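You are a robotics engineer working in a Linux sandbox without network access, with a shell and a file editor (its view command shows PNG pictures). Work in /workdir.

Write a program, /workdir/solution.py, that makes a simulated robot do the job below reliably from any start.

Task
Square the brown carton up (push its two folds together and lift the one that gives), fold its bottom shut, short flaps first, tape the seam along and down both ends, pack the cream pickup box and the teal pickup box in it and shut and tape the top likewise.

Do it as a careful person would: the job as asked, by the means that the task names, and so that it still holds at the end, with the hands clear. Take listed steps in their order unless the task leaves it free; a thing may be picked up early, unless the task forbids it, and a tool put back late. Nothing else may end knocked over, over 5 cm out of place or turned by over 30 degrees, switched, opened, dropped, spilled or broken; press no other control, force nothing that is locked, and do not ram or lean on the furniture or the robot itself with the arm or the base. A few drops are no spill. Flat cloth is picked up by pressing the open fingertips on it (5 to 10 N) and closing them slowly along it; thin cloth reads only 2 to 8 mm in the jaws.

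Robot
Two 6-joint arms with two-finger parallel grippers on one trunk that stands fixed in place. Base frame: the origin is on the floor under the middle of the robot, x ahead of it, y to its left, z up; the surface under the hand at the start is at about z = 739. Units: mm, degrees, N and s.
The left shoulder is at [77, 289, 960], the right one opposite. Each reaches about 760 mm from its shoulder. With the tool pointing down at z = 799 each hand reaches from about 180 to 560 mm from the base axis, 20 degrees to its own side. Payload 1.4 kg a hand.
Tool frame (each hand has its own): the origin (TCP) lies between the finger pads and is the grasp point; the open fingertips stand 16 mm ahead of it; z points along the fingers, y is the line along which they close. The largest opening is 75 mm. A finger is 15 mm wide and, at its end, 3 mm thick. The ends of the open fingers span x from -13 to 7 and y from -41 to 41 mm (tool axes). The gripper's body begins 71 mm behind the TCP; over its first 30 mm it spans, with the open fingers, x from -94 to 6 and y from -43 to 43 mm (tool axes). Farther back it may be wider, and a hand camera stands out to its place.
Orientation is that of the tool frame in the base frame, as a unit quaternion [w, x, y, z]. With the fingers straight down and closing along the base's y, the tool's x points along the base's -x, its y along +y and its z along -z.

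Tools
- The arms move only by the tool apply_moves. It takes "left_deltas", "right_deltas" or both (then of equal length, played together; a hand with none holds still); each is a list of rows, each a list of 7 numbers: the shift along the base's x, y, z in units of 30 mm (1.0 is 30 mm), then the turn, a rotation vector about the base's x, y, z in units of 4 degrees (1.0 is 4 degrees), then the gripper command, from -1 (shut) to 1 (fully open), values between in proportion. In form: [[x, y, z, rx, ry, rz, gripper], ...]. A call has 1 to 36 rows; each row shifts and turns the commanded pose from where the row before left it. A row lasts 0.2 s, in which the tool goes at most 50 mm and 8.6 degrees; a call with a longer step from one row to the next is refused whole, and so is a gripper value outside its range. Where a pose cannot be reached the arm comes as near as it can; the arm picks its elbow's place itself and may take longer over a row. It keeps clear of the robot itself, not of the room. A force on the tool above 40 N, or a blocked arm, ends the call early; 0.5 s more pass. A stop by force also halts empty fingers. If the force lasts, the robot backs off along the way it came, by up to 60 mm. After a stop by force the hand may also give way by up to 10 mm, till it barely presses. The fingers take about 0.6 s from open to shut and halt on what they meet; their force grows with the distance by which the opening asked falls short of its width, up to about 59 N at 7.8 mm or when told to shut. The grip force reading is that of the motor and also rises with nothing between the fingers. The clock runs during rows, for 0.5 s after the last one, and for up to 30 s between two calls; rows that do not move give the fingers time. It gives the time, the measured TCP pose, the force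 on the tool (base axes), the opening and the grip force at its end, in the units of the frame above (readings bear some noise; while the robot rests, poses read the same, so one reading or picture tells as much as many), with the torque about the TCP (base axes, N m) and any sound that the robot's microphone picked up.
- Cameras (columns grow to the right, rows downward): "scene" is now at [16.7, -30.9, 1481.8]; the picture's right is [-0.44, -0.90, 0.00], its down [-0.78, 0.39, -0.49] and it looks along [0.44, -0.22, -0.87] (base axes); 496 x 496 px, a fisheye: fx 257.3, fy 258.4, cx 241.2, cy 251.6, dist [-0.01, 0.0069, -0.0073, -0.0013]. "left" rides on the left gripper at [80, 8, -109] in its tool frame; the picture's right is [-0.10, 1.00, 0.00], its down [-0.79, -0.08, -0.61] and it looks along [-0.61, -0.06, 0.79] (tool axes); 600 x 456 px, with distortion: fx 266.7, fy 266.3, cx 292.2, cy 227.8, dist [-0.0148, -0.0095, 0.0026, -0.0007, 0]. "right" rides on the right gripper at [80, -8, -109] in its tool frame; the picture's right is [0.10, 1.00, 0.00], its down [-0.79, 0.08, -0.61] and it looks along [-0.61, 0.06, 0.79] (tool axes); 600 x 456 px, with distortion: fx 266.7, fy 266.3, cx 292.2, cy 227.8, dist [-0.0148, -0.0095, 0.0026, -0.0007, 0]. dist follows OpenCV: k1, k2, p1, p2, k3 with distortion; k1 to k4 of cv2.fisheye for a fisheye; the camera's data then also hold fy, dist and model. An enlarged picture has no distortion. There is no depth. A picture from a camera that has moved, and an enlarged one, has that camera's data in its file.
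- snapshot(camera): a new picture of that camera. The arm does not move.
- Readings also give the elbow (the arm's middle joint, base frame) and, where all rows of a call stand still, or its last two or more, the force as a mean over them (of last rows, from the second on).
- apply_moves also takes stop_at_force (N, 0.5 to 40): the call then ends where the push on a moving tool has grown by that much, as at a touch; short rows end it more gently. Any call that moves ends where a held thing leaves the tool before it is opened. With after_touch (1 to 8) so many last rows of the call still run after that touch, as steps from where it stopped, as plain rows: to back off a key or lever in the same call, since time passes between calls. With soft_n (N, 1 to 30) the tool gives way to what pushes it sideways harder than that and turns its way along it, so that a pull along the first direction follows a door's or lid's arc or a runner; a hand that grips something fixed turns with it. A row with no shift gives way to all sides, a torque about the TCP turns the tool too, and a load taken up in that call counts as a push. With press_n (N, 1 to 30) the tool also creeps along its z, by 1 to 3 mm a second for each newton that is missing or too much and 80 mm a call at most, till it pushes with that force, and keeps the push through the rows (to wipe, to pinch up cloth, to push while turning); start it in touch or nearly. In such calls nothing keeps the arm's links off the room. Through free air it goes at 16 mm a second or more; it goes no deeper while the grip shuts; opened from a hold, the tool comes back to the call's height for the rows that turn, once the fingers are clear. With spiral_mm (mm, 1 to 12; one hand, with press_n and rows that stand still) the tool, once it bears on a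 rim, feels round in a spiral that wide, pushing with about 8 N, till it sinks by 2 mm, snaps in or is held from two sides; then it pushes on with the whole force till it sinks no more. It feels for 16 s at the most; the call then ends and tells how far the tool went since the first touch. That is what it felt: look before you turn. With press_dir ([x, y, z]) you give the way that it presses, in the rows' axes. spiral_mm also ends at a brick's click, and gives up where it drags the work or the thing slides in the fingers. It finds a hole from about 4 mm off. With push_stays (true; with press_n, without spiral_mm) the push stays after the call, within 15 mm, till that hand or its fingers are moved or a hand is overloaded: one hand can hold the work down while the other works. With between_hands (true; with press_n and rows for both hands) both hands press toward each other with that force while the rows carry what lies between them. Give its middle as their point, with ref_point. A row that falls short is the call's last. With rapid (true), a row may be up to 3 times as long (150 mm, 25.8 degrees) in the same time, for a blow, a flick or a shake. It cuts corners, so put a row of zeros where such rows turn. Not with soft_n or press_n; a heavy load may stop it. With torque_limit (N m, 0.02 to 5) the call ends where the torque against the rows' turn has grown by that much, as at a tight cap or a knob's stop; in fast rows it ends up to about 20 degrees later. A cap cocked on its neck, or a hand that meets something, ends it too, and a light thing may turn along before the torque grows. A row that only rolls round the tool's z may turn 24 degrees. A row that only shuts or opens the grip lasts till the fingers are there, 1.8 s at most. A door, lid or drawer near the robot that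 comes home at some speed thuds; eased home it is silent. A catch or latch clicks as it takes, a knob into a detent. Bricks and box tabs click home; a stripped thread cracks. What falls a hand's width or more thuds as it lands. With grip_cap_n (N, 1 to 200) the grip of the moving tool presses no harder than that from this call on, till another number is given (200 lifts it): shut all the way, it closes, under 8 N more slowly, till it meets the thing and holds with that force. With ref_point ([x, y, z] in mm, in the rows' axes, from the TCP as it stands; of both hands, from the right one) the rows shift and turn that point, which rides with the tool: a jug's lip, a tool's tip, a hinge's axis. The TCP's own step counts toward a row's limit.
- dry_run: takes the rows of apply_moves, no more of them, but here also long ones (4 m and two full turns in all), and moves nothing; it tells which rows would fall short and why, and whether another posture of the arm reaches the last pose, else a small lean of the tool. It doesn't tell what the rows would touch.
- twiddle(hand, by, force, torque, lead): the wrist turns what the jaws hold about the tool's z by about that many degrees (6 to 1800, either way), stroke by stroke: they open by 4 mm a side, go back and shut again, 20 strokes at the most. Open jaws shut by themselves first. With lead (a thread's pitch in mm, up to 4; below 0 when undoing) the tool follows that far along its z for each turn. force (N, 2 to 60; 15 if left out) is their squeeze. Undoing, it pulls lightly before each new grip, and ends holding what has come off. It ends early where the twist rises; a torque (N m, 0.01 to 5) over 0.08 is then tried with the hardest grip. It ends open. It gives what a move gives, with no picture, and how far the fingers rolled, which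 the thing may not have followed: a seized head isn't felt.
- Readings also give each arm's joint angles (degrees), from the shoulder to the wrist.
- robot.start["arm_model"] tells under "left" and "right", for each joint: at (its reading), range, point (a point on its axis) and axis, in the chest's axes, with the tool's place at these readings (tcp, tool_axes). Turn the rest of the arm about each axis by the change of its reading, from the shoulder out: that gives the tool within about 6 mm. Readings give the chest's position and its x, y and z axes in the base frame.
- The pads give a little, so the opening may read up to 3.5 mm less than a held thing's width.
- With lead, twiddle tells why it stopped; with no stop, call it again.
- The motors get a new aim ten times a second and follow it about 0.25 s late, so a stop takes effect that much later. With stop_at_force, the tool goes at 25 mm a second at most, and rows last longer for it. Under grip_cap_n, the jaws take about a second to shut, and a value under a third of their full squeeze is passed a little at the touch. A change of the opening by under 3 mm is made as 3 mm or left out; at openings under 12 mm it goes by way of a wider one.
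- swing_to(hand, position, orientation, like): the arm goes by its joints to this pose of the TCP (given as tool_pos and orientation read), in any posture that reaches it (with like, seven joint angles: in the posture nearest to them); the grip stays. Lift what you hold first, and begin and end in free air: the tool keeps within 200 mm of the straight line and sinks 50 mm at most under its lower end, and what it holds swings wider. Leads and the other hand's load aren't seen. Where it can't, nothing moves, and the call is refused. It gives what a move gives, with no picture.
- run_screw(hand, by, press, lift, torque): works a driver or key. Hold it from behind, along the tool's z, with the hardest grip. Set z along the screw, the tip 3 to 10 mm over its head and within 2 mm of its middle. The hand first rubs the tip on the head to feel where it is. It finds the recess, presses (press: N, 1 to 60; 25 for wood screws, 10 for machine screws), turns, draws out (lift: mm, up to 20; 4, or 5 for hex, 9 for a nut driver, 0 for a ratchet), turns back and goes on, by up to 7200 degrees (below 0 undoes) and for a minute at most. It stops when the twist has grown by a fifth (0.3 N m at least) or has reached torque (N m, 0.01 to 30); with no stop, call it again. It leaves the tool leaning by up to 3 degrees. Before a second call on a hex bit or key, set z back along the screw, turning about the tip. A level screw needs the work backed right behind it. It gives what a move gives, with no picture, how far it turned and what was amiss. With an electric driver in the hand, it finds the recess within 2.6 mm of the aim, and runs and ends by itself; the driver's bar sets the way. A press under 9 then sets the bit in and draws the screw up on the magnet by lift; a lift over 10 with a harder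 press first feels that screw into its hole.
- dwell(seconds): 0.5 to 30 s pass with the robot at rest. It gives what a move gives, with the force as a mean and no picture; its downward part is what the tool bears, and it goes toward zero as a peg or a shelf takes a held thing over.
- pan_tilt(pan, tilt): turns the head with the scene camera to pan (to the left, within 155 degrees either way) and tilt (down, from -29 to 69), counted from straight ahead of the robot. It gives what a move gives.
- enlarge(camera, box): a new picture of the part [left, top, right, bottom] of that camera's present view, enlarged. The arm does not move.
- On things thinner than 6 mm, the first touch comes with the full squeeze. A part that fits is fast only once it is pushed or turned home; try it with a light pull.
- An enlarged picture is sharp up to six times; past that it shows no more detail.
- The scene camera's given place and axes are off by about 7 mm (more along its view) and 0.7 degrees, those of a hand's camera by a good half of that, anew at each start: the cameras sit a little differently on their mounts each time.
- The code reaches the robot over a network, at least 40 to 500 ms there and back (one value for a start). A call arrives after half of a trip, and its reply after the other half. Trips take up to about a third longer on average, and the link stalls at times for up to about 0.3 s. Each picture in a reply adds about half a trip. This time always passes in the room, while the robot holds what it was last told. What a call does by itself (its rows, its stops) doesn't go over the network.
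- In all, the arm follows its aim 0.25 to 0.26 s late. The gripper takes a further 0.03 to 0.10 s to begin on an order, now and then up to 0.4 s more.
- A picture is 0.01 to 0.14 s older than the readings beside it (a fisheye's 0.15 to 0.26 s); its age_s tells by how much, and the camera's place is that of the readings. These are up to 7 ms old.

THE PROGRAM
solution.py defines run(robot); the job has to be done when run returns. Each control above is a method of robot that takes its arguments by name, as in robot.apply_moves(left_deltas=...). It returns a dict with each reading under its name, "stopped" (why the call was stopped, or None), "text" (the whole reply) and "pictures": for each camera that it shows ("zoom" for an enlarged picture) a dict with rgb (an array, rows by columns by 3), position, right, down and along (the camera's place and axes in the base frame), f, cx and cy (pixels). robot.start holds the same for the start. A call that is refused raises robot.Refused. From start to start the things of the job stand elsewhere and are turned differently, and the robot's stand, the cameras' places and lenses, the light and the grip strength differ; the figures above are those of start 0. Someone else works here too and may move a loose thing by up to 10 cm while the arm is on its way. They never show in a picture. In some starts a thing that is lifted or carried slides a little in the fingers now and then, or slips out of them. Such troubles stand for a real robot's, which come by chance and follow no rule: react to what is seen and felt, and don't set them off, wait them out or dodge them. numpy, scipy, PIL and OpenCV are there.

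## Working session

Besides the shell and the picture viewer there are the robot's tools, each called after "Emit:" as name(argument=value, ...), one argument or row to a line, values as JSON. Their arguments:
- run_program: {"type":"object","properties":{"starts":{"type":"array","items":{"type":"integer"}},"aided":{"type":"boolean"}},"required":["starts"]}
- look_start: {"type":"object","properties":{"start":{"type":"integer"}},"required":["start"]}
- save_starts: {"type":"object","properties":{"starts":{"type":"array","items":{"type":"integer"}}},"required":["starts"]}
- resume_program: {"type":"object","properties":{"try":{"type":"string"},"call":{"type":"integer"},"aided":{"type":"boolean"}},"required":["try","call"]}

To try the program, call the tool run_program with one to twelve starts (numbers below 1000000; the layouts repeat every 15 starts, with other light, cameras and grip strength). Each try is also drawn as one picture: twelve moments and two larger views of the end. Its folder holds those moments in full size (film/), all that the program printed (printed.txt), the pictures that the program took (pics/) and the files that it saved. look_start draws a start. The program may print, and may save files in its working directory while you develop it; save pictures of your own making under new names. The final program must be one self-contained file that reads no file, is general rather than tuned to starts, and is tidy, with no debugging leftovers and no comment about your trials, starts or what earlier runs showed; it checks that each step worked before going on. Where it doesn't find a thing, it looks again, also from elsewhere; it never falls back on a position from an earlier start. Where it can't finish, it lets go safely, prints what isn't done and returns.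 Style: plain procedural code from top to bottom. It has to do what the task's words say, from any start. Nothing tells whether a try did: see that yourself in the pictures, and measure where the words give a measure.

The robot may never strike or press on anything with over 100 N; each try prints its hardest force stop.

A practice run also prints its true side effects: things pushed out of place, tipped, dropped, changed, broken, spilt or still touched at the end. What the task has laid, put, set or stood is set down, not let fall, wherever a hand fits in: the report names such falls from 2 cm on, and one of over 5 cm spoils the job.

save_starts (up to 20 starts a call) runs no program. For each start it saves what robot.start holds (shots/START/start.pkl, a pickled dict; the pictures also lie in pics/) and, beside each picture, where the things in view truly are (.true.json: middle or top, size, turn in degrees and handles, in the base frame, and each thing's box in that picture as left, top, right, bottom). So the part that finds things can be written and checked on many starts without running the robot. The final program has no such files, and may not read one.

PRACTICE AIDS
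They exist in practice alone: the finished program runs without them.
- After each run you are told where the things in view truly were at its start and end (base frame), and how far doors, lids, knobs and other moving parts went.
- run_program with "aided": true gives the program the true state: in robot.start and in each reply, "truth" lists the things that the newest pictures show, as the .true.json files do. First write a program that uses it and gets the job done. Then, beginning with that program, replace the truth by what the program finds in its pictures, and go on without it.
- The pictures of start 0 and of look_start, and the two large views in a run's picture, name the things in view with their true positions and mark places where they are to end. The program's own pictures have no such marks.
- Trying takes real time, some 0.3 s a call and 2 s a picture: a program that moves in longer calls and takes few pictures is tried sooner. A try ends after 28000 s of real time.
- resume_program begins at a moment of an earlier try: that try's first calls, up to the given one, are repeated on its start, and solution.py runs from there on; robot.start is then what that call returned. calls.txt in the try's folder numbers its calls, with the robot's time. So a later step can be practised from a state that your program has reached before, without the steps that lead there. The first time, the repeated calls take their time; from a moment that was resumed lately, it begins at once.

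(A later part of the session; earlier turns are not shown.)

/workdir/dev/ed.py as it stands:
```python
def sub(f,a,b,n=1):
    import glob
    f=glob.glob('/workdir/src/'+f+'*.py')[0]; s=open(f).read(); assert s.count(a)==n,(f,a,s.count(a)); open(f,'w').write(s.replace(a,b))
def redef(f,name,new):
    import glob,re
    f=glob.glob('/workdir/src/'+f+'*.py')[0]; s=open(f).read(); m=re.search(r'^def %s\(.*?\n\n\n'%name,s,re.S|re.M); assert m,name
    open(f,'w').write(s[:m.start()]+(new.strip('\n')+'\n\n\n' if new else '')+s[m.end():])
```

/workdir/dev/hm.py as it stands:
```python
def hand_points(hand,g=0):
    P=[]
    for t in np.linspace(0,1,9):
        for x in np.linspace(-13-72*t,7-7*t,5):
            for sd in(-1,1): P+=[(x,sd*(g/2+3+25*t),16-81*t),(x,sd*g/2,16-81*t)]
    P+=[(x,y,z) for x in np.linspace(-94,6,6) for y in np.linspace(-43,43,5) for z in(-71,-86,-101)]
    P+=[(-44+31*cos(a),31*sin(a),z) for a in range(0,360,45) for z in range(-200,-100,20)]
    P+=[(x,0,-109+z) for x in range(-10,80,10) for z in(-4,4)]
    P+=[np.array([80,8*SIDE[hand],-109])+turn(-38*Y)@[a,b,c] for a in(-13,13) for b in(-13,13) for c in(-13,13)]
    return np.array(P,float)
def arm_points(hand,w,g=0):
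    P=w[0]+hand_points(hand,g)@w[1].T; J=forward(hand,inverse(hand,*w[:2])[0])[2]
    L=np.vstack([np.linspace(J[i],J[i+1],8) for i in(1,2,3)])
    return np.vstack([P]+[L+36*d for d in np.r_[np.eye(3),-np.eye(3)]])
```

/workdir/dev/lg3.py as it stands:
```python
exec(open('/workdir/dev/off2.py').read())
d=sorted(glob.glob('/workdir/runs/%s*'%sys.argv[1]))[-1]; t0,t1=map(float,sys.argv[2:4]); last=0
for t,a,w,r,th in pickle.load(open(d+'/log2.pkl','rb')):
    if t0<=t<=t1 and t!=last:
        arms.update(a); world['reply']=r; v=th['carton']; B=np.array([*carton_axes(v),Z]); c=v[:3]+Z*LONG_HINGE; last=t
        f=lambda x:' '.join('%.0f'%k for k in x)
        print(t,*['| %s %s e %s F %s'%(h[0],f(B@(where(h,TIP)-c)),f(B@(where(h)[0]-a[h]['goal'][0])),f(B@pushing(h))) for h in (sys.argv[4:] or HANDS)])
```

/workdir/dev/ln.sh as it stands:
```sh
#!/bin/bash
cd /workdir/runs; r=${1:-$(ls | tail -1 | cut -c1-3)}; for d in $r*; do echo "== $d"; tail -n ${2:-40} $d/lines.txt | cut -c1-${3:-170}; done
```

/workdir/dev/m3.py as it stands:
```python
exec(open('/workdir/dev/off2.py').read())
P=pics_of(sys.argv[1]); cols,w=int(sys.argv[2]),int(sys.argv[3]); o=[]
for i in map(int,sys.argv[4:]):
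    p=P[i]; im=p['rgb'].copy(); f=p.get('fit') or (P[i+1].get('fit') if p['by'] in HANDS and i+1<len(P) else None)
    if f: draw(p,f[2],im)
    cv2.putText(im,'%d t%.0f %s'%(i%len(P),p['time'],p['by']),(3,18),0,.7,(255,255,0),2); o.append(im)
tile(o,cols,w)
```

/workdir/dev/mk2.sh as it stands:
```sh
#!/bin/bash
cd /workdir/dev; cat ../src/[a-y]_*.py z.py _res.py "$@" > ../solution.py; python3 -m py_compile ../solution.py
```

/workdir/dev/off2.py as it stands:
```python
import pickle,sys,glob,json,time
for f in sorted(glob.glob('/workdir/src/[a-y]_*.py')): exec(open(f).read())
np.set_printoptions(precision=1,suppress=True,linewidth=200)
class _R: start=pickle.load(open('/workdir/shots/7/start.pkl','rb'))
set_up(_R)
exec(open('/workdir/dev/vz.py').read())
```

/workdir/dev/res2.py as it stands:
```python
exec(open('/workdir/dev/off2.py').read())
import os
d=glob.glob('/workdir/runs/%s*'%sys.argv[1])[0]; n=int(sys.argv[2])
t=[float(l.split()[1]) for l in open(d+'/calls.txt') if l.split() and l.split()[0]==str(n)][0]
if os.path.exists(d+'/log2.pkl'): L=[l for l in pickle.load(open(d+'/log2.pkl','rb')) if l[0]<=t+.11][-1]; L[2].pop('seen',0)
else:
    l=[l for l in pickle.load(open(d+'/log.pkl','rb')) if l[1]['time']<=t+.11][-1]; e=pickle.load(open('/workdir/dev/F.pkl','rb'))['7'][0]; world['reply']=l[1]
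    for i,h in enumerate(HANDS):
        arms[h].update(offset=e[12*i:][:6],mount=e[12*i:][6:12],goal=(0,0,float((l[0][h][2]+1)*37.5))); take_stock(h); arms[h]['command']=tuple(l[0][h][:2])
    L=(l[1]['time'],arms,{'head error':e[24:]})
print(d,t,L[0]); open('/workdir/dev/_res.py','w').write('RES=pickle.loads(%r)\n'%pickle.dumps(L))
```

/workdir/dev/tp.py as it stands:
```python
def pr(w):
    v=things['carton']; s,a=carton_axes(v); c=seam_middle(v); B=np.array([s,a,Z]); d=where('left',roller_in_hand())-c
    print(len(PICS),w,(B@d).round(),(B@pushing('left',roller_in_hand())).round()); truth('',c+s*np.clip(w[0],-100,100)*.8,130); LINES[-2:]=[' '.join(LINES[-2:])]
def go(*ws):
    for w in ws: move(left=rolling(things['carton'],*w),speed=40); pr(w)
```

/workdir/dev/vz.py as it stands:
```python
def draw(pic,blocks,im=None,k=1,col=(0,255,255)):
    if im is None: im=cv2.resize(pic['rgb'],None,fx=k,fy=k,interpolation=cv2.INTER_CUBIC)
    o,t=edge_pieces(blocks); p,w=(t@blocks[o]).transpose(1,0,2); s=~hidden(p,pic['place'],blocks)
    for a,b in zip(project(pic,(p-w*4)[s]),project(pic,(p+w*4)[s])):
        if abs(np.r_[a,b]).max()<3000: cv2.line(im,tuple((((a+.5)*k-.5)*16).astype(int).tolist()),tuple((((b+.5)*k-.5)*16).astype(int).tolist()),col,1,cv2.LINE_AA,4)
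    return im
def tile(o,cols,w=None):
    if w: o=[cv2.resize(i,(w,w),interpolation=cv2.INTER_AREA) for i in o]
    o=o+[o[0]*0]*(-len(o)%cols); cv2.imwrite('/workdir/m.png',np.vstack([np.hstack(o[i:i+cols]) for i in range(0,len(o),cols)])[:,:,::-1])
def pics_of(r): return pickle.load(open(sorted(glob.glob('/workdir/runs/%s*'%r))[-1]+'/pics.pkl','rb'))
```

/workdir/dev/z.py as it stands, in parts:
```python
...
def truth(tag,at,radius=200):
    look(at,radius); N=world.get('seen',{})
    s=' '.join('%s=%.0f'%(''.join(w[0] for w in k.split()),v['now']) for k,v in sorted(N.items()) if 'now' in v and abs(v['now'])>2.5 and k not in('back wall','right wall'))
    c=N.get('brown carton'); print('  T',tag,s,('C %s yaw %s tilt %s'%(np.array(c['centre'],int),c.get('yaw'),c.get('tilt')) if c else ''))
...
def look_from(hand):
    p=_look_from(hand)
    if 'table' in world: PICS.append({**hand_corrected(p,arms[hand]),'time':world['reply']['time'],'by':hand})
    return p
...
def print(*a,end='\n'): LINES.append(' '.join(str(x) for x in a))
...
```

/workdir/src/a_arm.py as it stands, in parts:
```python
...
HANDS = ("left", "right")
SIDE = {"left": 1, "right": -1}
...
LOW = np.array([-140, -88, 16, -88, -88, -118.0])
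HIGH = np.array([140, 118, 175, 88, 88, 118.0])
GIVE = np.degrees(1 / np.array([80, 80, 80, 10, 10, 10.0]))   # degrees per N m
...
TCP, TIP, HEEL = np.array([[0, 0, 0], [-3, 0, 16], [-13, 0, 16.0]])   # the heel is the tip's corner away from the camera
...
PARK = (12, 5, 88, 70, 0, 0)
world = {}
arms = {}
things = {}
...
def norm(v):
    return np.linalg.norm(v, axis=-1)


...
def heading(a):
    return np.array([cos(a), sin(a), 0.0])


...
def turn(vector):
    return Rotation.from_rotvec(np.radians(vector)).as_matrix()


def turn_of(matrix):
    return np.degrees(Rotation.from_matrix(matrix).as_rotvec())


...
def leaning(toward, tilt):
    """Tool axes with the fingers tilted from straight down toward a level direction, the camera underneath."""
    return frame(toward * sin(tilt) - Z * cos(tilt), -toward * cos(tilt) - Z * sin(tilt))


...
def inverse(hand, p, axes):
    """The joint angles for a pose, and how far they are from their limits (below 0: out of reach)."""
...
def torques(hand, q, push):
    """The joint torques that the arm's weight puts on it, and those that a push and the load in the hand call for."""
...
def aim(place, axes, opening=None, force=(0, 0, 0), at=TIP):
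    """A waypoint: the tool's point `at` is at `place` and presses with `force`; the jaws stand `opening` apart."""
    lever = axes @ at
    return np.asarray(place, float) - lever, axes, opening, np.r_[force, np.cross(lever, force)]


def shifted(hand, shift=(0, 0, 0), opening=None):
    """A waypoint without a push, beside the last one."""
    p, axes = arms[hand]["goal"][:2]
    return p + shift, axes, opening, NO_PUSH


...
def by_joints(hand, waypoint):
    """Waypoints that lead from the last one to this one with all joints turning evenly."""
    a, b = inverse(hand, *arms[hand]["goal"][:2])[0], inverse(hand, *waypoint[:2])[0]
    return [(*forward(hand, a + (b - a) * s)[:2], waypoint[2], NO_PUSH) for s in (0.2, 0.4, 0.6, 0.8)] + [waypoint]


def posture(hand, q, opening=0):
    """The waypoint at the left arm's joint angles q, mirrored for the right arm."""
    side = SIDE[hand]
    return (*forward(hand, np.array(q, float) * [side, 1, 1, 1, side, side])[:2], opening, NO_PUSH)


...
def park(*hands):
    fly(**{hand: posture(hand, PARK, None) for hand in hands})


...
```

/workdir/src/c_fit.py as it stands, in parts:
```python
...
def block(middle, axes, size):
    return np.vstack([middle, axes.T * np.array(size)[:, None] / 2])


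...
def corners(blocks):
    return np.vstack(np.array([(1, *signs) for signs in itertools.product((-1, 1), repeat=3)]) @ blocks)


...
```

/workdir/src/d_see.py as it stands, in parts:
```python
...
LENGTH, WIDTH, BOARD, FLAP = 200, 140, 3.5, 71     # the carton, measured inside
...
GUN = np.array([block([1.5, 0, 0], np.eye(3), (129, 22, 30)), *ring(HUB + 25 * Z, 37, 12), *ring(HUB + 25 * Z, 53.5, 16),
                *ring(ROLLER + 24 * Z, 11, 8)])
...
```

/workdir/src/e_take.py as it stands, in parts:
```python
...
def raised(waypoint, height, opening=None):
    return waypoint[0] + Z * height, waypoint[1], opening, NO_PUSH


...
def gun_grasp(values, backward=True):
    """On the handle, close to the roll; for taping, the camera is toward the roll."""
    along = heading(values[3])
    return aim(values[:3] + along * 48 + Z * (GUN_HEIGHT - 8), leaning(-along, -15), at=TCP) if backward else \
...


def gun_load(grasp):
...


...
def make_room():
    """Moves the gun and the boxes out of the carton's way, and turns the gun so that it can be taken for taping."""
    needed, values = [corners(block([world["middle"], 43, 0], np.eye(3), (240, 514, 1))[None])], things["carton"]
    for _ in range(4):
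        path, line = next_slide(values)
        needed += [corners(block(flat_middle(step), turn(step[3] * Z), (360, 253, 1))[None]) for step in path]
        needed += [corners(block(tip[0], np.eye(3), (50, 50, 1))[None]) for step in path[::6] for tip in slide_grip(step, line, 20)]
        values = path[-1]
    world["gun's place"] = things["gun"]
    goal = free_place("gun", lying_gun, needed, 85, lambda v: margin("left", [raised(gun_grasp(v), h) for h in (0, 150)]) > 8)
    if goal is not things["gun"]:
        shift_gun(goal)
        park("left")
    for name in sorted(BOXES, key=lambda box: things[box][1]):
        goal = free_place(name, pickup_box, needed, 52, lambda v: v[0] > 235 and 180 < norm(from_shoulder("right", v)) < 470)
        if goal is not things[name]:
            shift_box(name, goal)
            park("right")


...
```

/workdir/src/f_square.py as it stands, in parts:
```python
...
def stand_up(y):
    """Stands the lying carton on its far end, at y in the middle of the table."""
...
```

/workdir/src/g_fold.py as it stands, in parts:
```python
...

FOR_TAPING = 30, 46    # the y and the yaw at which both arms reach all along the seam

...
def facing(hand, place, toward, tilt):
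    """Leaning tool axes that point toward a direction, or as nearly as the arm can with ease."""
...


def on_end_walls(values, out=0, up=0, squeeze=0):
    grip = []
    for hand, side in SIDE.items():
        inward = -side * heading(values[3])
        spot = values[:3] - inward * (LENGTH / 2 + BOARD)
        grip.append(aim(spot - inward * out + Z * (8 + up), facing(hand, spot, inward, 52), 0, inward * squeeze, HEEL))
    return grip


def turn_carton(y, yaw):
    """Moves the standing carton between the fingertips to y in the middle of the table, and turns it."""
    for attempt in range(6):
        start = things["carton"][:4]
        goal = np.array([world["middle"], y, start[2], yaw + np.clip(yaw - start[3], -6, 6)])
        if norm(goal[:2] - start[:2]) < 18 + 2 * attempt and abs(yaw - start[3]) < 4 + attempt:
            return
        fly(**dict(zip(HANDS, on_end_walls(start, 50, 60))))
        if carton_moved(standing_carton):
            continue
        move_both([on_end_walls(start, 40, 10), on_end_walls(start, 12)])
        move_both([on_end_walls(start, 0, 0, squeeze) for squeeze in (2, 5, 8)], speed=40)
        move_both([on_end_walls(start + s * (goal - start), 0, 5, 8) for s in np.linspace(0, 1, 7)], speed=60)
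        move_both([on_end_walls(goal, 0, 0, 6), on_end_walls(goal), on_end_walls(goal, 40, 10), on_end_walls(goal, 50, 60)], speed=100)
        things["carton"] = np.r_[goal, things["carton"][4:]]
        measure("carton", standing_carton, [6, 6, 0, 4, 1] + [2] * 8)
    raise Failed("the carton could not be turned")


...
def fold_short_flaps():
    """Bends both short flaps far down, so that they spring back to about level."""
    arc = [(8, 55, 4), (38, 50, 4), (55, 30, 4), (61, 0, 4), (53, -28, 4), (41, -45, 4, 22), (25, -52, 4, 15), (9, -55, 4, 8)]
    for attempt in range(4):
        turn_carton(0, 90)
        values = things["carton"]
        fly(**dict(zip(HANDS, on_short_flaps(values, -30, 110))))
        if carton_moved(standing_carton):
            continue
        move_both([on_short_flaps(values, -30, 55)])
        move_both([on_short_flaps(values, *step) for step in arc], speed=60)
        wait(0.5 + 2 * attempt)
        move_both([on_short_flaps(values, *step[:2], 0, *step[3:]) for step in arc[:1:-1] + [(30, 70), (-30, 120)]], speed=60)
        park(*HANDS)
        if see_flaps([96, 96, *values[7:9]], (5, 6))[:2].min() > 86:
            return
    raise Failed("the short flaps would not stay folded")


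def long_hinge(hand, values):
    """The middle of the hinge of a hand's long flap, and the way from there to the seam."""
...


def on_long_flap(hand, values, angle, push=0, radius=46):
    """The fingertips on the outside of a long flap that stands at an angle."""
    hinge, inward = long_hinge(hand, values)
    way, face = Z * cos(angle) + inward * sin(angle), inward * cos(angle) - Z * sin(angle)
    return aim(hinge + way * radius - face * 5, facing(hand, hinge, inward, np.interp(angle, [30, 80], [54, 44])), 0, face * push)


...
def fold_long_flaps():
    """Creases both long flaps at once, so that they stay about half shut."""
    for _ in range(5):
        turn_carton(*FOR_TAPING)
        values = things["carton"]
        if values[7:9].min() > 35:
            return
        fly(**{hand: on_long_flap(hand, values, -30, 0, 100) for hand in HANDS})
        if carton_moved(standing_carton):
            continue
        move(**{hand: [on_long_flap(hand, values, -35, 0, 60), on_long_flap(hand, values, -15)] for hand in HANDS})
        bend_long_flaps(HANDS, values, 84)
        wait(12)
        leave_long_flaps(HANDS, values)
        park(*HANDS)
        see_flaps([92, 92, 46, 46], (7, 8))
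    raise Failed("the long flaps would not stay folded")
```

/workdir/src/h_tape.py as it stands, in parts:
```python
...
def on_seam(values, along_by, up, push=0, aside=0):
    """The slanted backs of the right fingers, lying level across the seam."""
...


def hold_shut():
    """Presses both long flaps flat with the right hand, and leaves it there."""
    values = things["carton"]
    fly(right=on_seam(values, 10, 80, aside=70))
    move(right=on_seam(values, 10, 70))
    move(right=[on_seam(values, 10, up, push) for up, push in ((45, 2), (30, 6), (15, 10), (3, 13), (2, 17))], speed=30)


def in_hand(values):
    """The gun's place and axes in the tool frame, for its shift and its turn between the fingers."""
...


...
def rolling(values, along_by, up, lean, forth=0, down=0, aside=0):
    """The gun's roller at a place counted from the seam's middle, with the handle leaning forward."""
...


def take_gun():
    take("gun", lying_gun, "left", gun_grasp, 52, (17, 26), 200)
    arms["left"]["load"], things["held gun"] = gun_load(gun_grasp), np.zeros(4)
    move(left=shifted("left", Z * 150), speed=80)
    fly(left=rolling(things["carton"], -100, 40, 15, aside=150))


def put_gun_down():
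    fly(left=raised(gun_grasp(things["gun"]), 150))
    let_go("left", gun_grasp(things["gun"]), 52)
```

View /workdir/m.png

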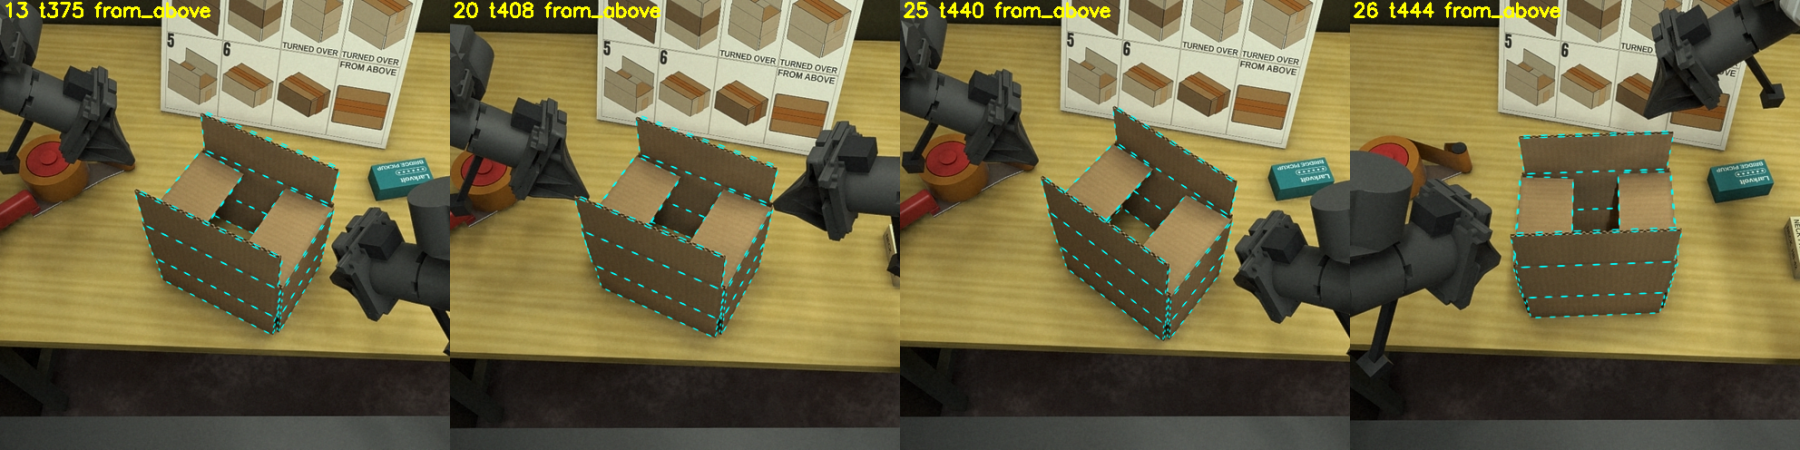

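```bash
cd /workdir/dev; python3 - <<'E'
from ed import *
sub('g','''        things["carton"] = np.r_[goal, things["carton"][4:]]
''','''        park(*HANDS)
        things["carton"] = np.r_[goal, things["carton"][4:]]
''')
E
cat > dry.py <<'E'
exec(open('/workdir/dev/off2.py').read()); exec(open('/workdir/dev/hm.py').read()); import traceback
world.update(table=np.array([0,0,735.]),middle=float(sys.argv[1]) if len(sys.argv)>1 else 410)
things.update({'gun':np.array([420,430,735,-48.]),'cream box':np.array([455,-342,735,0,96,52,35.]),'teal box':np.array([400,-251,735,-70,96,52,35.])})
for h in HANDS: arms[h]['goal']=posture(h,PARK)
def where(h,at=None): p,a=arms[h]['goal'][:2]; return (p,a) if at is None else p+a@at
def pushing(h,at=None): return arms[h]['goal'][3][:3]
def gap(h): return {'left':21.6,'right':51}[h] if arms[h]['goal'][2]==0 else arms[h]['goal'][2]
def wait(s): pass
def measure(n,*a): return things[n]
def see_flaps(e,d): things['carton']=np.r_[things['carton'][:5],e,things['carton'][9:]]; return np.array(e)
def recognise(o): things['carton']=o[-1][1]; park(*HANDS); return len(o)-1
def depth(P,B):
    n=norm(B[:,1:]); return (n-abs(np.einsum('pbi,bki->pbk',P[:,None]-B[:,0],B[:,1:]/n[...,None]))).min(2).max()
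def fly(**g): move(**{h:by_joints(h,w) for h,w in g.items()},free=True)
def pts(h,w):
    P=arm_points(h,w,w[2])
    if h=='left' and arms[h]['load'][0]:
        G=np.vstack([GUN[:,0]*[1,1,s] for s in(1,-1.15)]+[corners(GUN[:1])]); p,a=in_hand(np.zeros(4)); P=np.r_[P,w[0]+(p+G@a.T)@w[1].T]
    return P
def move(left=None,right=None,free=False,**k):
    paths={h:p if isinstance(p,list) else [p] for h,p in zip(HANDS,(left,right)) if p}; W={}
    def warn(key,val,info=''):
        if val>W.get(key,(0,))[0]: W[key]=(round(float(val)),info)
    for i in range(max(map(len,paths.values()))):
        A={h:arms[h]['goal'] for h in HANDS}
        for h,p in paths.items(): b=p[min(i,len(p)-1)]; arms[h]['goal']=(b[0],b[1],A[h][2] if b[2] is None else b[2],b[3])
        for s in (.33,.66,1):
            P={}
            for h in HANDS:
                a,b=A[h],arms[h]['goal']; w=(a[0]+s*(b[0]-a[0]),turn(s*turn_of(b[1]@a[1].T))@a[1],b[2]); P[h]=pts(h,w)
                if h not in paths: continue
                q,m=inverse(h,*w[:2]); qq=q+GIVE*torques(h,q,b[3])[1]; warn(h+' reach',4-min(m,q[2]-38,(qq-LOW).min(),(HIGH-qq).min()),(i,qq.round())); warn(h+' table',735-P[h][:,2].min()-3,i)
                warn(h+' beam',depth(P[h][:-1],block([50,0,850],np.eye(3),(200,900,110))[None]),i)
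                c=things['carton']
                if free: warn(h+' carton',depth(P[h],(standing_carton if len(c)>5 else lying_carton)(c))+12,i)
                warn(h+' leaflet',((P[h][:,0]-world['middle']-170-(P[h][:,2]-735)*.577)*(P[h][:,2]<1005)*(abs(P[h][:,1]-30)<290)).max(),i)
            warn('arms',25-norm(P['left'][::2,None]-P['right'][::2]).min(),i)
    if W: print([(f.name,f.lineno) for f in traceback.extract_stack()[-4:-1] if f.name not in('fly','move_both','park','<module>')],W)
    return True
E
cat > t4.py <<'E'
exec(open('dry.py').read())
things['carton']=np.array([world['middle'],50,735,-90,90.])
stand_up(0); fold_short_flaps(); fold_long_flaps(); hold_shut(); see_flaps([92,92,88,88],()); take_gun()
for w in ((-145,-45,0,0,0,130),(-140,-50,0),(-116,-50,0,6.5),(-100,16,0,0),(-60,12,5,0,9)): move(left=rolling(things['carton'],*w))
E
python3 t4.py 410; python3 t4.py 350
```

```text
[('stand_up', 108), ('raise_near_end', 98)] {'right reach': (10, (7, array([ 31.,  53.,  32.,  78.,  25., -55.])))}
[('stand_up', 108), ('raise_near_end', 99)] {'right reach': (7, (0, array([ 31.,  52.,  35.,  76.,  25., -55.])))}
[('stand_up', 108), ('raise_near_end', 100)] {'right reach': (14, (3, array([ 29.,  52.,  28.,  84.,  26., -58.])))}
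[('recognise', 11)] {'right reach': (7, (0, array([ 26.,  48.,  35.,  81.,  24., -54.]))), 'right carton': (2, 0)}
[('fold_short_flaps', 78)] {'arms': (2, 5)}
[('fold_short_flaps', 80)] {'arms': (2, 2)}
[('turn_carton', 55)] {'right carton': (4, 0)}
[('fold_long_flaps', 136), ('bend_long_flaps', 110)] {'arms': (1, 0)}
[('fold_long_flaps', 136), ('bend_long_flaps', 110)] {'arms': (4, 0)}
[('take_gun', 53)] {'left carton': (14, 1), 'arms': (20, 1)}
[] {'arms': (6, 0)}
[] {'arms': (15, 0)}
[('stand_up', 108), ('raise_near_end', 96)] {'right beam': (23, 0)}
[('recognise', 11)] {'right carton': (7, 0)}
[('fold_short_flaps', 78)] {'arms': (2, 5)}
[('fold_short_flaps', 80)] {'arms': (2, 2)}
[('fold_long_flaps', 128), ('turn_carton', 53)] {'right beam': (12, 6)}
[('fold_long_flaps', 128), ('turn_carton', 54)] {'right beam': (42, 2)}
[('turn_carton', 55)] {'right carton': (11, 0)}
[('fold_long_flaps', 128), ('turn_carton', 51)] {'right beam': (42, 0)}
[('fold_long_flaps', 128), ('turn_carton', 52)] {'right beam': (18, 0)}
[('fold_long_flaps', 128), ('turn_carton', 53)] {'right beam': (12, 0)}
[('fold_long_flaps', 128), ('turn_carton', 54)] {'right beam': (0, 3)}
[('fold_long_flaps', 128), ('turn_carton', 51)] {'right beam': (0, 0)}
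[('fold_long_flaps', 128), ('turn_carton', 53)] {'right beam': (12, 6)}
[('fold_long_flaps', 128), ('turn_carton', 54)] {'right beam': (42, 2)}
[('fold_long_flaps', 136), ('bend_long_flaps', 110)] {'arms': (3, 0)}
[('fold_long_flaps', 128), ('turn_carton', 51)] {'right beam': (42, 0)}
[('fold_long_flaps', 128), ('turn_carton', 52)] {'right beam': (18, 0)}
[('fold_long_flaps', 128), ('turn_carton', 53)] {'right beam': (12, 0)}
[('fold_long_flaps', 128), ('turn_carton', 54)] {'right beam': (0, 3)}
[('fold_long_flaps', 128), ('turn_carton', 51)] {'right beam': (0, 0)}
[('fold_long_flaps', 128), ('turn_carton', 53)] {'right beam': (12, 6)}
[('fold_long_flaps', 128), ('turn_carton', 54)] {'right beam': (42, 2)}
[('fold_long_flaps', 128), ('turn_carton', 51)] {'right beam': (42, 0)}
[('fold_long_flaps', 128), ('turn_carton', 52)] {'right beam': (18, 0)}
[('fold_long_flaps', 128), ('turn_carton', 53)] {'right beam': (12, 0)}
[('fold_long_flaps', 128), ('turn_carton', 54)] {'right beam': (0, 3)}
[('take_gun', 52)] {'left leaflet': (13, 0)}
[('take_gun', 53)] {'left carton': (14, 2), 'arms': (19, 1)}
[] {'left beam': (17, 0)}
[] {'arms': (16, 0)}
[] {'arms': (16, 0)}
[] {'arms': (0, 0)}
[] {'arms': (12, 0)}
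```

```bash
cd /workdir/dev; cat > t5.py <<'E'
exec(open('dry.py').read())
things['held gun']=np.zeros(4); arms['left']['load']=gun_load(gun_grasp)
for x in (350,410):
 for z in (116,47):
  for y,a in ((30,46),(30,40),(30,52),(0,46),(60,46)):
    v=np.array([x,y,735+z,a,90.]); o=[]
    for hp in (10,35):
      R=pts('right',on_seam(v,hp,2)); 
      for w in ((-140,-50,0),(-116,-5,0),(-100,16,0),(-60,12,5)):
        L=pts('left',rolling(v,*w)); D=norm(L[:,None]-R); i,j=np.unravel_index(D.argmin(),D.shape); o.append('%.0f%s'%(D.min(),'a' if j>len(R)-145 else 'h'))
      o.append('m%.0f |'%inverse('right',*on_seam(v,hp,70)[:2])[0][2])
    print(x,z,y,a,*o)
E
python3 t5.py
```

```text
350 116 30 46 29a 42a 33a 15h m80 | 23a 39a 29a 29h m71 |
350 116 30 40 47a 56a 45a 19h m80 | 44a 55a 44a 37h m70 |
350 116 30 52 9a 28a 20a 12h m80 | 10a 24a 15a 22h m71 |
350 116 0 46 21a 39a 29a 15h m84 | 16a 37a 25a 27a m76 |
350 116 60 46 37a 44a 38a 15h m75 | 36a 40a 32a 29h m64 |
350 47 30 46 40a 32a 39a 15h m90 | 37a 28a 40a 29h m81 |
350 47 30 40 59a 50a 48h 19h m90 | 57a 46a 54a 37h m81 |
350 47 30 52 23a 16a 26a 12h m90 | 19a 16a 26a 22h m82 |
350 47 0 46 38a 26a 34a 15h m94 | 34a 18a 28a 29h m86 |
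350 47 60 46 44a 43a 40a 15h m85 | 43a 42a 41a 29h m75 |
410 116 30 46 31a 23a 14a 15h m55 | 30a 11a 18a 26a m38 |
410 116 30 40 41a 37a 27a 19h m55 | 48a 26a 28a 35a m37 |
410 116 30 52 27a 11a 9a 12h m55 | 13a 2a 5a 17a m39 |
410 116 0 46 21a 18a 10a 15h m60 | 29a 11a 11a 19a m47 |
410 116 60 46 41a 25a 23a 15h m47 | 33a 16a 17a 22a m21 |
410 47 30 46 20a 39a 29a 15h m67 | 10a 33a 23a 25a m55 |
410 47 30 40 36a 50a 41a 19h m67 | 31a 47a 36a 35a m54 |
410 47 30 52 8a 25a 17a 12h m68 | 12a 19a 9a 17a m56 |
410 47 0 46 19a 31a 27a 15h m72 | 11a 30a 21a 24a m61 |
410 47 60 46 26a 40a 30a 15h m61 | 21a 33a 23a 29a m46 |
```

```bash
cd /workdir/dev; python3 - <<'E'
from ed import *
sub('g','FOR_TAPING = 30, 46','FOR_TAPING = 30, 41')
sub('g','facing(hand, spot, inward, 52)','leaning(-side * heading(min(90, values[3] + 54)), 52)')
sub('g','''    for hand, side in SIDE.items():
        inward = -side * heading(values[3])''','''    for side in (1, -1):
        inward = -side * heading(values[3])''')
sub('g','-6, 6)','-7, 7)')
sub('g','(goal - start), 0, 5, 8)','(goal - start), 0, 7, 8)')
sub('h','''    move(left=shifted("left", Z * 150), speed=80)
    fly(left=rolling(things["carton"], -100, 40, 15, aside=150))''','''    move(left=shifted("left", Z * 170), speed=80)
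    fly(left=rolling(things["carton"], 20, 10, 15, aside=200))''')
sub('h','on_seam(values, 10,','on_seam(values, 15,',3)
sub('h','''    fly(left=raised(gun_grasp(things["gun"]), 150))''','''    fly(left=raised(gun_grasp(things["gun"]), 170))''')
E
cat > f8.py <<'E'
def main(robot):
    resume(robot); see_flaps([95,95,0,0],()); fold_long_flaps(); hold_shut(); see_flaps([92,92,85,85],()); take_gun(); v=things['carton']
    move(left=[rolling(v,-40,45,12,0,0,130),rolling(v,-105,35,5,0,0,45),rolling(v,-140,20,0,0,0,30)])
    go((-138,-50,0),(-116,-50,0,2),(-116,-50,0,6.5),(-116,-35,0,6.5),(-116,-25,0,6),(-116,-15,0,2.5),(-116,-5,0,1.5),(-100,16,0,0),(-85,16,0),(-85,13,0,0,9),(-60,12,5,0,9))
    move(right=[on_seam(v,15,15),on_seam(v,15,30,0,140)],speed=80)
    go((0,11,20,0,9),(88,10,45,0,8))
    move(right=[on_seam(v,-45,30),on_seam(v,-45,0),on_seam(v,-45,0,17)],speed=80)
    go((92,12,50),(135,10,55),(130,-35,55),(116,-38,55,-2),(116,-38,55,-6.5),(116,-55,55,-6.5),(116,-55,55),(125,-75,40),(135,-100,30),(150,40,30))
    move(right=on_seam(v,-45,60)); park('right'); put_gun_down(); fly(left=on_end_walls(v,50,20)[0]); look_from('left'); park('left'); truth('',v[:3],150)
E
cat > t4.py <<'E'
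exec(open('dry.py').read())
things['carton']=np.r_[world['middle'],0,735+116.5,90,90.,np.zeros(8)]
resume=look_from=truth=lambda *a:0
def go(*ws):
    for w in ws: move(left=rolling(things['carton'],*w))
exec(open(sys.argv[2]).read()); main(0)
E
python3 t4.py 410 f8.py | sort -u; echo;  python3 t4.py 350 f8.py | sort -u; ./mk2.sh tp.py f8.py
```

```text
[('main', 2), ('fold_long_flaps', 136), ('bend_long_flaps', 110)] {'arms': (2, 0)}
[('main', 2), ('fold_long_flaps', 136), ('bend_long_flaps', 110)] {'arms': (6, 0)}
[('main', 4), ('go', 5)] {'arms': (2, 0)}
[('main', 4), ('go', 5)] {'arms': (5, 0)}
[('main', 4), ('go', 5)] {'arms': (6, 0)}
[('main', 4), ('go', 5)] {'arms': (7, 0)}
[('main', 5)] {'arms': (8, 1)}
[('turn_carton', 55)] {'right carton': (7, 0)}

[('main', 2), ('fold_long_flaps', 136), ('bend_long_flaps', 110)] {'arms': (1, 0)}
[('main', 2), ('fold_long_flaps', 136), ('bend_long_flaps', 110)] {'arms': (5, 0)}
[('main', 2), ('take_gun', 52)] {'left leaflet': (9, 0)}
[('main', 4), ('go', 5)] {'arms': (2, 0)}
[('main', 4), ('go', 5)] {'arms': (3, 0)}
[('main', 4), ('go', 5)] {'arms': (6, 0)}
[('main', 5)] {'arms': (8, 1)}
[('main', 9), ('put_gun_down', 58), ('let_go', 27)] {'left leaflet': (35, 0)}
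[('main', 9), ('put_gun_down', 58), ('let_go', 28)] {'left leaflet': (42, 0)}
[('turn_carton', 55)] {'right carton': (13, 0)}
```

```bash
cd /workdir/dev; python3 - <<'E'
from ed import *
redef('g','on_end_walls','''
def on_end_walls(values, out=0, up=0, squeeze=0, back=0):
    """Both hands' fingertips at the end walls of the standing carton, or drawn back along the fingers."""
    grip = []
    for side in (1, -1):
        inward, axes = -side * heading(values[3]), leaning(-side * heading(min(90, values[3] + 54)), 52)
        spot = values[:3] - inward * (LENGTH / 2 + BOARD + out) + Z * (8 + up) - axes[:, 2] * back
        grip.append(aim(spot, axes, 0, inward * squeeze, HEEL))
    return grip
''')
sub('g','on_end_walls(start, 50, 60)','on_end_walls(start, 25, back=100)')
sub('g','on_end_walls(start, 40, 10), on_end_walls(start, 12)','on_end_walls(start, 15)')
sub('g','on_end_walls(goal, 40, 10), on_end_walls(goal, 50, 60)','on_end_walls(goal, 20), on_end_walls(goal, 30, back=100)')
E
python3 t4.py 410 f8.py | sort -u | grep -v arms; echo;  python3 t4.py 350 f8.py | sort -u | grep -v -E "arms|leaflet"; ./mk2.sh tp.py f8.py
```

```text
(no output)
```

Emit:
resume_program(
  try="054_start12",
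  call=168,
  aided=true,
)

```text
start 12: the program ran to its end; ended at 631 s after 165 calls; force stops 0; side effects: none; picture: runs/057_start12/film.png
truly, at the start (base frame, mm): brown carton middle [443.0, 45.0, 736.0], turned -7.0 degrees; cream pickup box middle [455.0, -342.0, 752.0], turned -180.0 degrees; brown carton inside top [438.0, 6.0, 808.0], turned -7.0 degrees; teal pickup box middle [573.0, -234.0, 752.0], turned 100.0 degrees; brown carton left wall middle [413.0, 49.0, 743.0], turned to 2.0 degrees (shut 90.0, open 0.0); brown carton left top flap middle [423.0, 125.0, 743.0], turned to 0.0 degrees (shut 90.0, open 0.0); brown carton front top flap middle [453.0, 126.0, 736.0], turned to 0.0 degrees (shut 90.0, open 0.0); brown carton left bottom flap middle [404.0, -28.0, 743.0], turned to 0.0 degrees (shut 90.0, open 0.0); brown carton front bottom flap middle [433.0, -36.0, 736.0], turned to 0.0 degrees (shut 90.0, open 0.0); brown carton back wall middle [582.0, 28.0, 745.0], turned to 178.0 degrees (shut 90.0, open 0.0); brown carton back top flap middle [592.0, 108.0, 745.0], turned to 0.0 degrees (shut 90.0, open 0.0); brown carton back bottom flap middle [572.0, -53.0, 745.0], turned to 0.0 degrees (shut 90.0, open 0.0); red tape gun middle [519.0, 301.0, 764.0], turned -1.0 degrees; brown carton right bottom flap middle [602.0, -53.0, 739.0], turned to -0.0 degrees (shut 90.0, open 0.0); green jack plug middle [592.0, -498.0, 777.0], turned -92.0 degrees; yellow jack plug middle [590.0, -558.0, 777.0], turned -92.0 degrees
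truly, at the end (base frame, mm): brown carton middle [387.0, 66.0, 851.0], turned -139.0 degrees; cream pickup box middle [455.0, -342.0, 752.0], turned -180.0 degrees; brown carton inside top [434.0, 12.0, 891.0], turned -139.0 degrees; teal pickup box middle [584.0, -251.0, 752.0], turned 101.0 degrees; brown carton front bottom flap middle [387.0, 66.0, 932.0], turned to 1.5 degrees (shut 90.0, open 0.0); red tape gun middle [568.0, 358.0, 764.0], turned -48.0 degrees; brown carton left bottom flap middle [484.0, 56.0, 891.0], turned to 93.3 degrees (shut 90.0, open 0.0); brown carton right wall middle [357.0, -55.0, 851.0], turned to 90.1 degrees (shut 90.0, open 0.0); green jack plug middle [592.0, -498.0, 777.0], turned -92.0 degrees; brown carton left wall middle [511.0, 79.0, 851.0], turned to 90.1 degrees (shut 90.0, open 0.0); brown carton right bottom flap middle [384.0, -31.0, 891.0], turned to 93.3 degrees (shut 90.0, open 0.0); brown carton back bottom flap middle [463.0, -20.0, 918.0], turned to 53.4 degrees (shut 90.0, open 0.0); yellow jack plug middle [590.0, -558.0, 777.0], turned -92.0 degrees; brown carton back wall middle [482.0, -42.0, 851.0], turned to 89.9 degrees (shut 90.0, open 0.0); brown carton front top flap middle [387.0, 66.0, 770.0], turned to 0.2 degrees (shut 90.0, open 0.0); brown carton right top flap middle [357.0, -55.0, 774.0], turned to -0.0 degrees (shut 90.0, open 0.0)
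truly, parts that move: brown carton left wall turns from 90 (shut) to 0 (open) degrees: 2 at the start, 2 to 92.6 on the way, 90.1 at the end; brown carton left top flap turns from 90 (shut) to 0 (open) degrees: 0 at the start, 0 to 1.4 on the way, 1.3 at the end; brown carton front top flap turns from 90 (shut) to 0 (open) degrees: 0 at the start, -13.6 to 1.7 on the way, 0.2 at the end; brown carton left bottom flap turns from 90 (shut) to 0 (open) degrees: 0 at the start, 0 to 100.6 on the way, 93.3 at the end; brown carton front bottom flap turns from 90 (shut) to 0 (open) degrees: 0 at the start, 0 to 8.9 on the way, 1.5 at the end; brown carton back wall turns from 90 (shut) to 0 (open) degrees: 178 at the start, 87.4 to 178 on the way, 89.9 at the end; brown carton back top flap turns from 90 (shut) to 0 (open) degrees: 0 at the start, -0.6 to 15.1 on the way, 2.6 at the end; brown carton back bottom flap turns from 90 (shut) to 0 (open) degrees: 0 at the start, 0 to 90.6 on the way, 53.4 at the end
FAILED the long flaps would not stay folded
```

```bash
cd /workdir/dev; ./ln.sh 057 60 150 | sed 's/ tilt 90//; s/lbf=9. //; s/rbf=9. //'; python3 m3.py 057 4 450 -14 -7 -2 -1
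```

```text
== 057_start12
t306 #0 standing_ 413 4 845 91 87 98 97 5 -2 1 -0 -0 -0 0.41 lbf=101 lw=87 rbf=101
t306 #1 standing_ 414 3 845 91 87 100 97 5 -2 2 1 -0 -0 0.41 lbf=101 lw=87 rbf=101
t313 #2 standing_ 414 3 845 91 87 100 97 4 -2 2 1 -0 -0 0.41 lbf=101 lw=87 rbf=101
t327 #3 standing_ 429 11 845 44 87 99 96 4 -2 4 -0 0 1 0.37 lw=87 rbf=98
t332 #4 standing_ 428 11 845 43 88 98 96 4 -1 3 -0 0 1 0.38 lw=87 rbf=98
t345 #5 standing_ 411 28 845 39 93 94 93 1 1 1 -1 0 1 0.36 lw=92 rbf=94
t350 #6 standing_ 411 28 845 40 92 94 93 1 0 1 -0 0 1 0.37 lw=92 rbf=94
t386 #7 standing_ 426 16 845 39 90 95 90 58 53 1 -0 -1 1 0.36 bbf=53 lw=91 rbf=94
t386 #8 standing_ 426 16 845 40 91 94 91 3 53 1 -1 -1 2 0.38 bbf=53 lw=91 rbf=94
t394 #9 standing_ 426 17 845 39 91 94 92 3 53 1 -1 -1 3 0.38 bbf=53 btf=3 lw=91 rbf=94
t406 #10 standing_ 410 29 845 44 92 94 92 3 53 3 -0 -1 3 0.38 bbf=53 lw=92 rbf=94
t412 #11 standing_ 410 29 845 43 93 94 92 3 53 3 -0 -1 3 0.41 bbf=53 lw=92 rbf=94
t446 #12 standing_ 431 11 845 42 90 93 86 37 53 4 -0 -0 1 0.38 bbf=53 lw=90 rbf=94
t446 #13 standing_ 431 11 845 42 90 93 87 2 53 4 -0 -0 0 0.38 bbf=53 lw=90 rbf=94
t454 #14 standing_ 431 11 845 42 90 93 87 2 53 4 -0 -0 1 0.39 bbf=53 btf=3 lw=90 rbf=94
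t467 #15 standing_ 410 28 845 42 92 93 88 2 53 3 -0 0 1 0.38 bbf=53 lw=92 rbf=94
t472 #16 standing_ 410 28 845 42 92 93 88 2 53 3 0 -0 2 0.39 bbf=53 lw=92 rbf=94
t507 #17 standing_ 429 10 845 40 91 95 91 46 53 3 -0 0 1 0.36 bbf=53 lw=90 rbf=93
t507 #18 standing_ 429 10 845 40 91 94 92 2 53 3 -0 0 3 0.39 bbf=53 lw=90 rbf=93
t515 #19 standing_ 429 10 845 40 90 94 92 3 53 3 -0 0 3 0.39 bbf=53 btf=3 lw=90 rbf=93
t527 #20 standing_ 410 29 845 43 93 93 92 3 53 3 -0 0 3 0.39 bbf=53 lw=92 rbf=93
t533 #21 standing_ 410 29 845 43 93 93 92 3 53 2 -0 0 3 0.40 bbf=53 lw=92 rbf=93
t568 #22 standing_ 432 12 845 41 90 94 89 39 53 3 -0 0 3 0.37 bbf=53 lw=90 rbf=93
t568 #23 standing_ 432 11 845 41 91 94 91 3 53 3 -0 0 3 0.40 bbf=53 lw=90 rbf=93
t576 #24 standing_ 432 11 845 41 91 93 91 3 53 3 -0 0 3 0.37 bbf=53 lw=90 rbf=93
t588 #25 standing_ 409 29 845 43 93 93 92 2 53 3 -0 0 3 0.41 bbf=53 lw=92 rbf=93
t593 #26 standing_ 409 29 845 43 93 93 92 2 53 3 -0 0 3 0.40 bbf=53 lw=92 rbf=93
t629 #27 standing_ 428 14 845 41 90 93 92 41 53 4 -0 0 3 0.37 bbf=53 lw=90 rbf=93
t629 #28 standing_ 428 14 845 41 90 93 92 3 53 4 -0 0 3 0.39 bbf=53 lw=90 rbf=93
FAILED the long flaps would not stay folded
```

View /workdir/m.png

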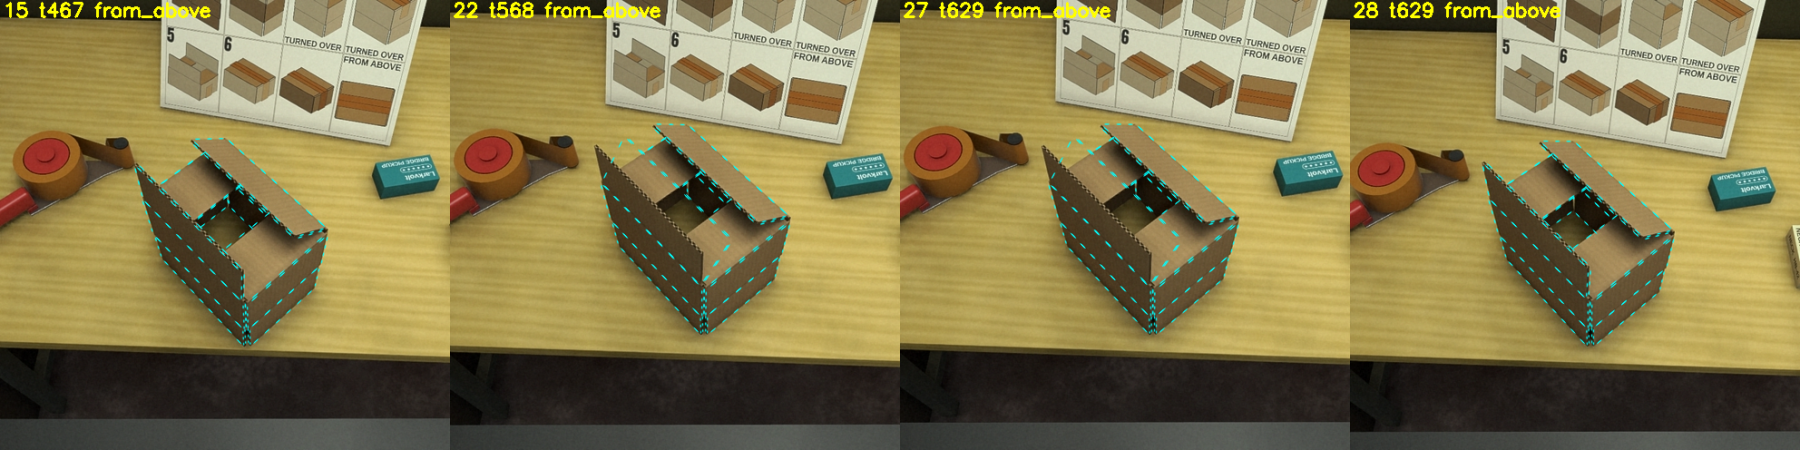

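```bash
cd /workdir/dev; python3 lg3.py 057 351 366; python3 lg3.py 057 314 325; python3 lg3.py 055 380 395 | tail -9
```

```text
352.9 | l 0 88 40 e -1 -0 -3 F -0 2 2 | r 3 -85 44 e 3 4 1 F 1 -1 0
353.8 | l 3 77 46 e 2 0 -0 F -0 -0 0 | r -0 -73 44 e -0 4 -2 F 1 -0 0
354.6 | l 3 72 45 e 2 1 -1 F -0 -0 0 | r 1 -75 44 e 1 -3 -3 F 1 0 0
355.4 | l 3 71 41 e 2 4 -5 F -1 0 1 | r 1 -75 43 e 1 -7 -3 F 0 1 0
356.1 | l 4 70 35 e 3 8 -9 F -1 -0 1 | r 2 -72 43 e 1 -9 -2 F 0 3 -0
357.1 | l 4 69 32 e 3 12 -12 F -1 -3 -0 | r 3 -69 42 e 2 -11 -1 F 0 4 -1
357.9 | l 1 70 22 e -0 16 -19 F -0 -5 0 | r 3 -67 43 e 3 -13 0 F 1 6 -3
358.6 | l -4 74 10 e -4 25 -28 F -0 -5 1 | r 3 -57 40 e 3 -8 0 F 0 7 -4
359.5 | l -4 75 4 e -5 30 -31 F -0 -5 1 | r 3 -52 37 e 3 -6 -0 F 0 7 -5
360.2 | l -5 76 -2 e -6 34 -34 F 0 -7 -1 | r 4 -49 37 e 4 -7 2 F 0 7 -7
361.0 | l -5 74 -2 e -6 35 -31 F -0 -8 -3 | r 4 -43 30 e 3 -5 -1 F -1 6 -6
361.8 | l -5 68 -2 e -5 33 -27 F -0 -8 -5 | r 4 -45 23 e 3 -9 -4 F -0 6 -7
362.5 | l -4 65 -2 e -4 32 -23 F -0 -9 -8 | r 4 -46 18 e 4 -14 -5 F 0 5 -7
363.5 | l -4 62 -2 e -5 31 -19 F 0 -9 -13 | r 5 -47 12 e 4 -17 -6 F 0 5 -7
364.5 | l -4 57 0 e -4 28 -13 F 0 -9 -19 | r 5 -50 9 e 4 -21 -5 F 1 5 -8
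365.2 | l -4 54 -1 e -4 26 -9 F 0 -8 -22 | r 5 -51 9 e 4 -23 -0 F 2 4 -10
315.9 | l 125 -2 -44 e 0 -2 1 F -1 -0 -1 | r -122 2 -48 e 3 1 -2 F -0 -1 0
317.4 | l 106 0 -45 e -3 0 -0 F -7 0 0 | r -104 4 -48 e 6 4 -3 F 6 -0 1
320.5 | l 92 -84 -37 e 3 0 1 F -6 6 -1 | r -40 85 -41 e -4 -5 -3 F 5 -6 1
323.3 | l 186 -113 18 e 1 -0 2 F -0 -0 -0 | r -130 120 15 e 1 1 -1 F -1 -0 1
384.9 | l -0 54 45 e 0 1 -2 F -0 0 -0 | r -1 -55 47 e -1 -1 -0 F 5 -2 -1
385.8 | l -0 48 45 e -0 1 1 F -0 -1 -1 | r -2 -52 45 e -2 -3 1 F 6 -2 -2
386.6 | l -2 43 42 e -1 1 1 F -0 -3 -2 | r -2 -50 44 e -1 -6 3 F 7 -1 -3
387.3 | l 0 36 39 e 1 -1 3 F -0 -4 -3 | r 1 -44 39 e 2 -6 3 F 7 0 -4
388.1 | l 1 32 35 e 1 -1 4 F -0 -6 -4 | r 2 -41 35 e 2 -6 4 F 6 1 -4
388.9 | l -1 27 30 e -0 -2 5 F -1 -6 -6 | r 2 -37 31 e 2 -6 6 F 6 2 -5
389.7 | l 2 23 22 e 2 -3 3 F -1 -5 -6 | r 2 -34 27 e 2 -6 8 F 7 3 -7
390.4 | l -0 22 16 e 0 -2 2 F -1 -4 -6 | r 3 -27 19 e 3 -2 4 F 5 4 -7
391.2 | l -1 20 14 e -0 -3 3 F -0 -3 -5 | r 4 -16 12 e 4 8 0 F 4 3 -7
```

```bash
cd /workdir/dev; python3 - <<'E'
from ed import *
sub('g','np.interp(angle, [30, 80], [54, 44])','np.interp(angle, [15, 60], [76, 42])')
redef('g','bend_long_flaps','''
def bend_long_flaps(hands, values, first, last):
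    """Pushes long flaps over step by step, square to their faces and as hard as they resist. Stops if a finger slides."""
    misses = {hand: np.zeros(3) for hand in hands}
    for angle in range(first, last + 1, 7):
        goals = {}
        for hand in hands:
            bent = angle - values[7 + HANDS.index(hand)]
            goals[hand] = on_long_flap(hand, values, angle, np.interp(bent, [-2, 6, 45, 90], [0, 4, 8, 10]))
        move(**{hand: (goal[0] + misses[hand], *goal[1:]) for hand, goal in goals.items()}, speed=60)
        for hand in hands:
            misses[hand] = np.clip(0.8 * misses[hand] + 0.6 * (goals[hand][0] - where(hand)[0]), -15, 15)
            if norm(where(hand, TIP) - long_hinge(hand, values)[0]) > 68:
                return
''')
sub('g','bend_long_flaps(HANDS, values, 84)','bend_long_flaps(HANDS, values, 0, 84)')
sub('g','''    for _ in range(5):
        turn_carton(*FOR''','''    for _ in range(4):
        turn_carton(*FOR''')
E
python3 t4.py 410 f8.py | sort -u | grep -v arms; echo;  python3 t4.py 350 f8.py | sort -u | grep -v -E "arms|leaflet"; grep " 345\.[0-9] s" ../runs/057*/calls.txt
```

```text
[('main', 2), ('fold_long_flaps', 138)] {'left beam': (3, 0), 'left reach': (3, (0, array([-45., -55., 174., -15.,   3.,  -1.])))}
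[('main', 2), ('fold_long_flaps', 139), ('bend_long_flaps', 109)] {'left reach': (1, (0, array([-45., -40., 172., -29.,   3.,  -1.])))}
186 345.0 s enlarge
```

```bash
cd /workdir/dev; python3 - <<'E'
from ed import *
redef('g','facing','')
sub('g','''    return aim(hinge + way * radius - face * 5, facing(hand, hinge, inward, np.interp(angle, [15, 60], [76, 42])), 0, face * push)''','''    axes = leaning(turn((-10, -40)[HANDS.index(hand)] * Z) @ inward, np.interp(angle, [-30, 0, 20, 60], [55, 70, 70, 42]))
    return aim(hinge + way * radius - face * 5, axes, 0, face * push)''')
E
python3 t4.py 410 f8.py | sort -u | grep -v arms; echo;  python3 t4.py 350 f8.py | sort -u | grep -v -E "arms|leaflet"; python3 res2.py 057 186; ./mk2.sh tp.py f8.py
```

```text
[('main', 2), ('fold_long_flaps', 130)] {'right reach': (1, (4, array([ 15.,  49.,  41.,  80.,  54., -78.])))}

/workdir/runs/057_start12 345.0 344.9
```

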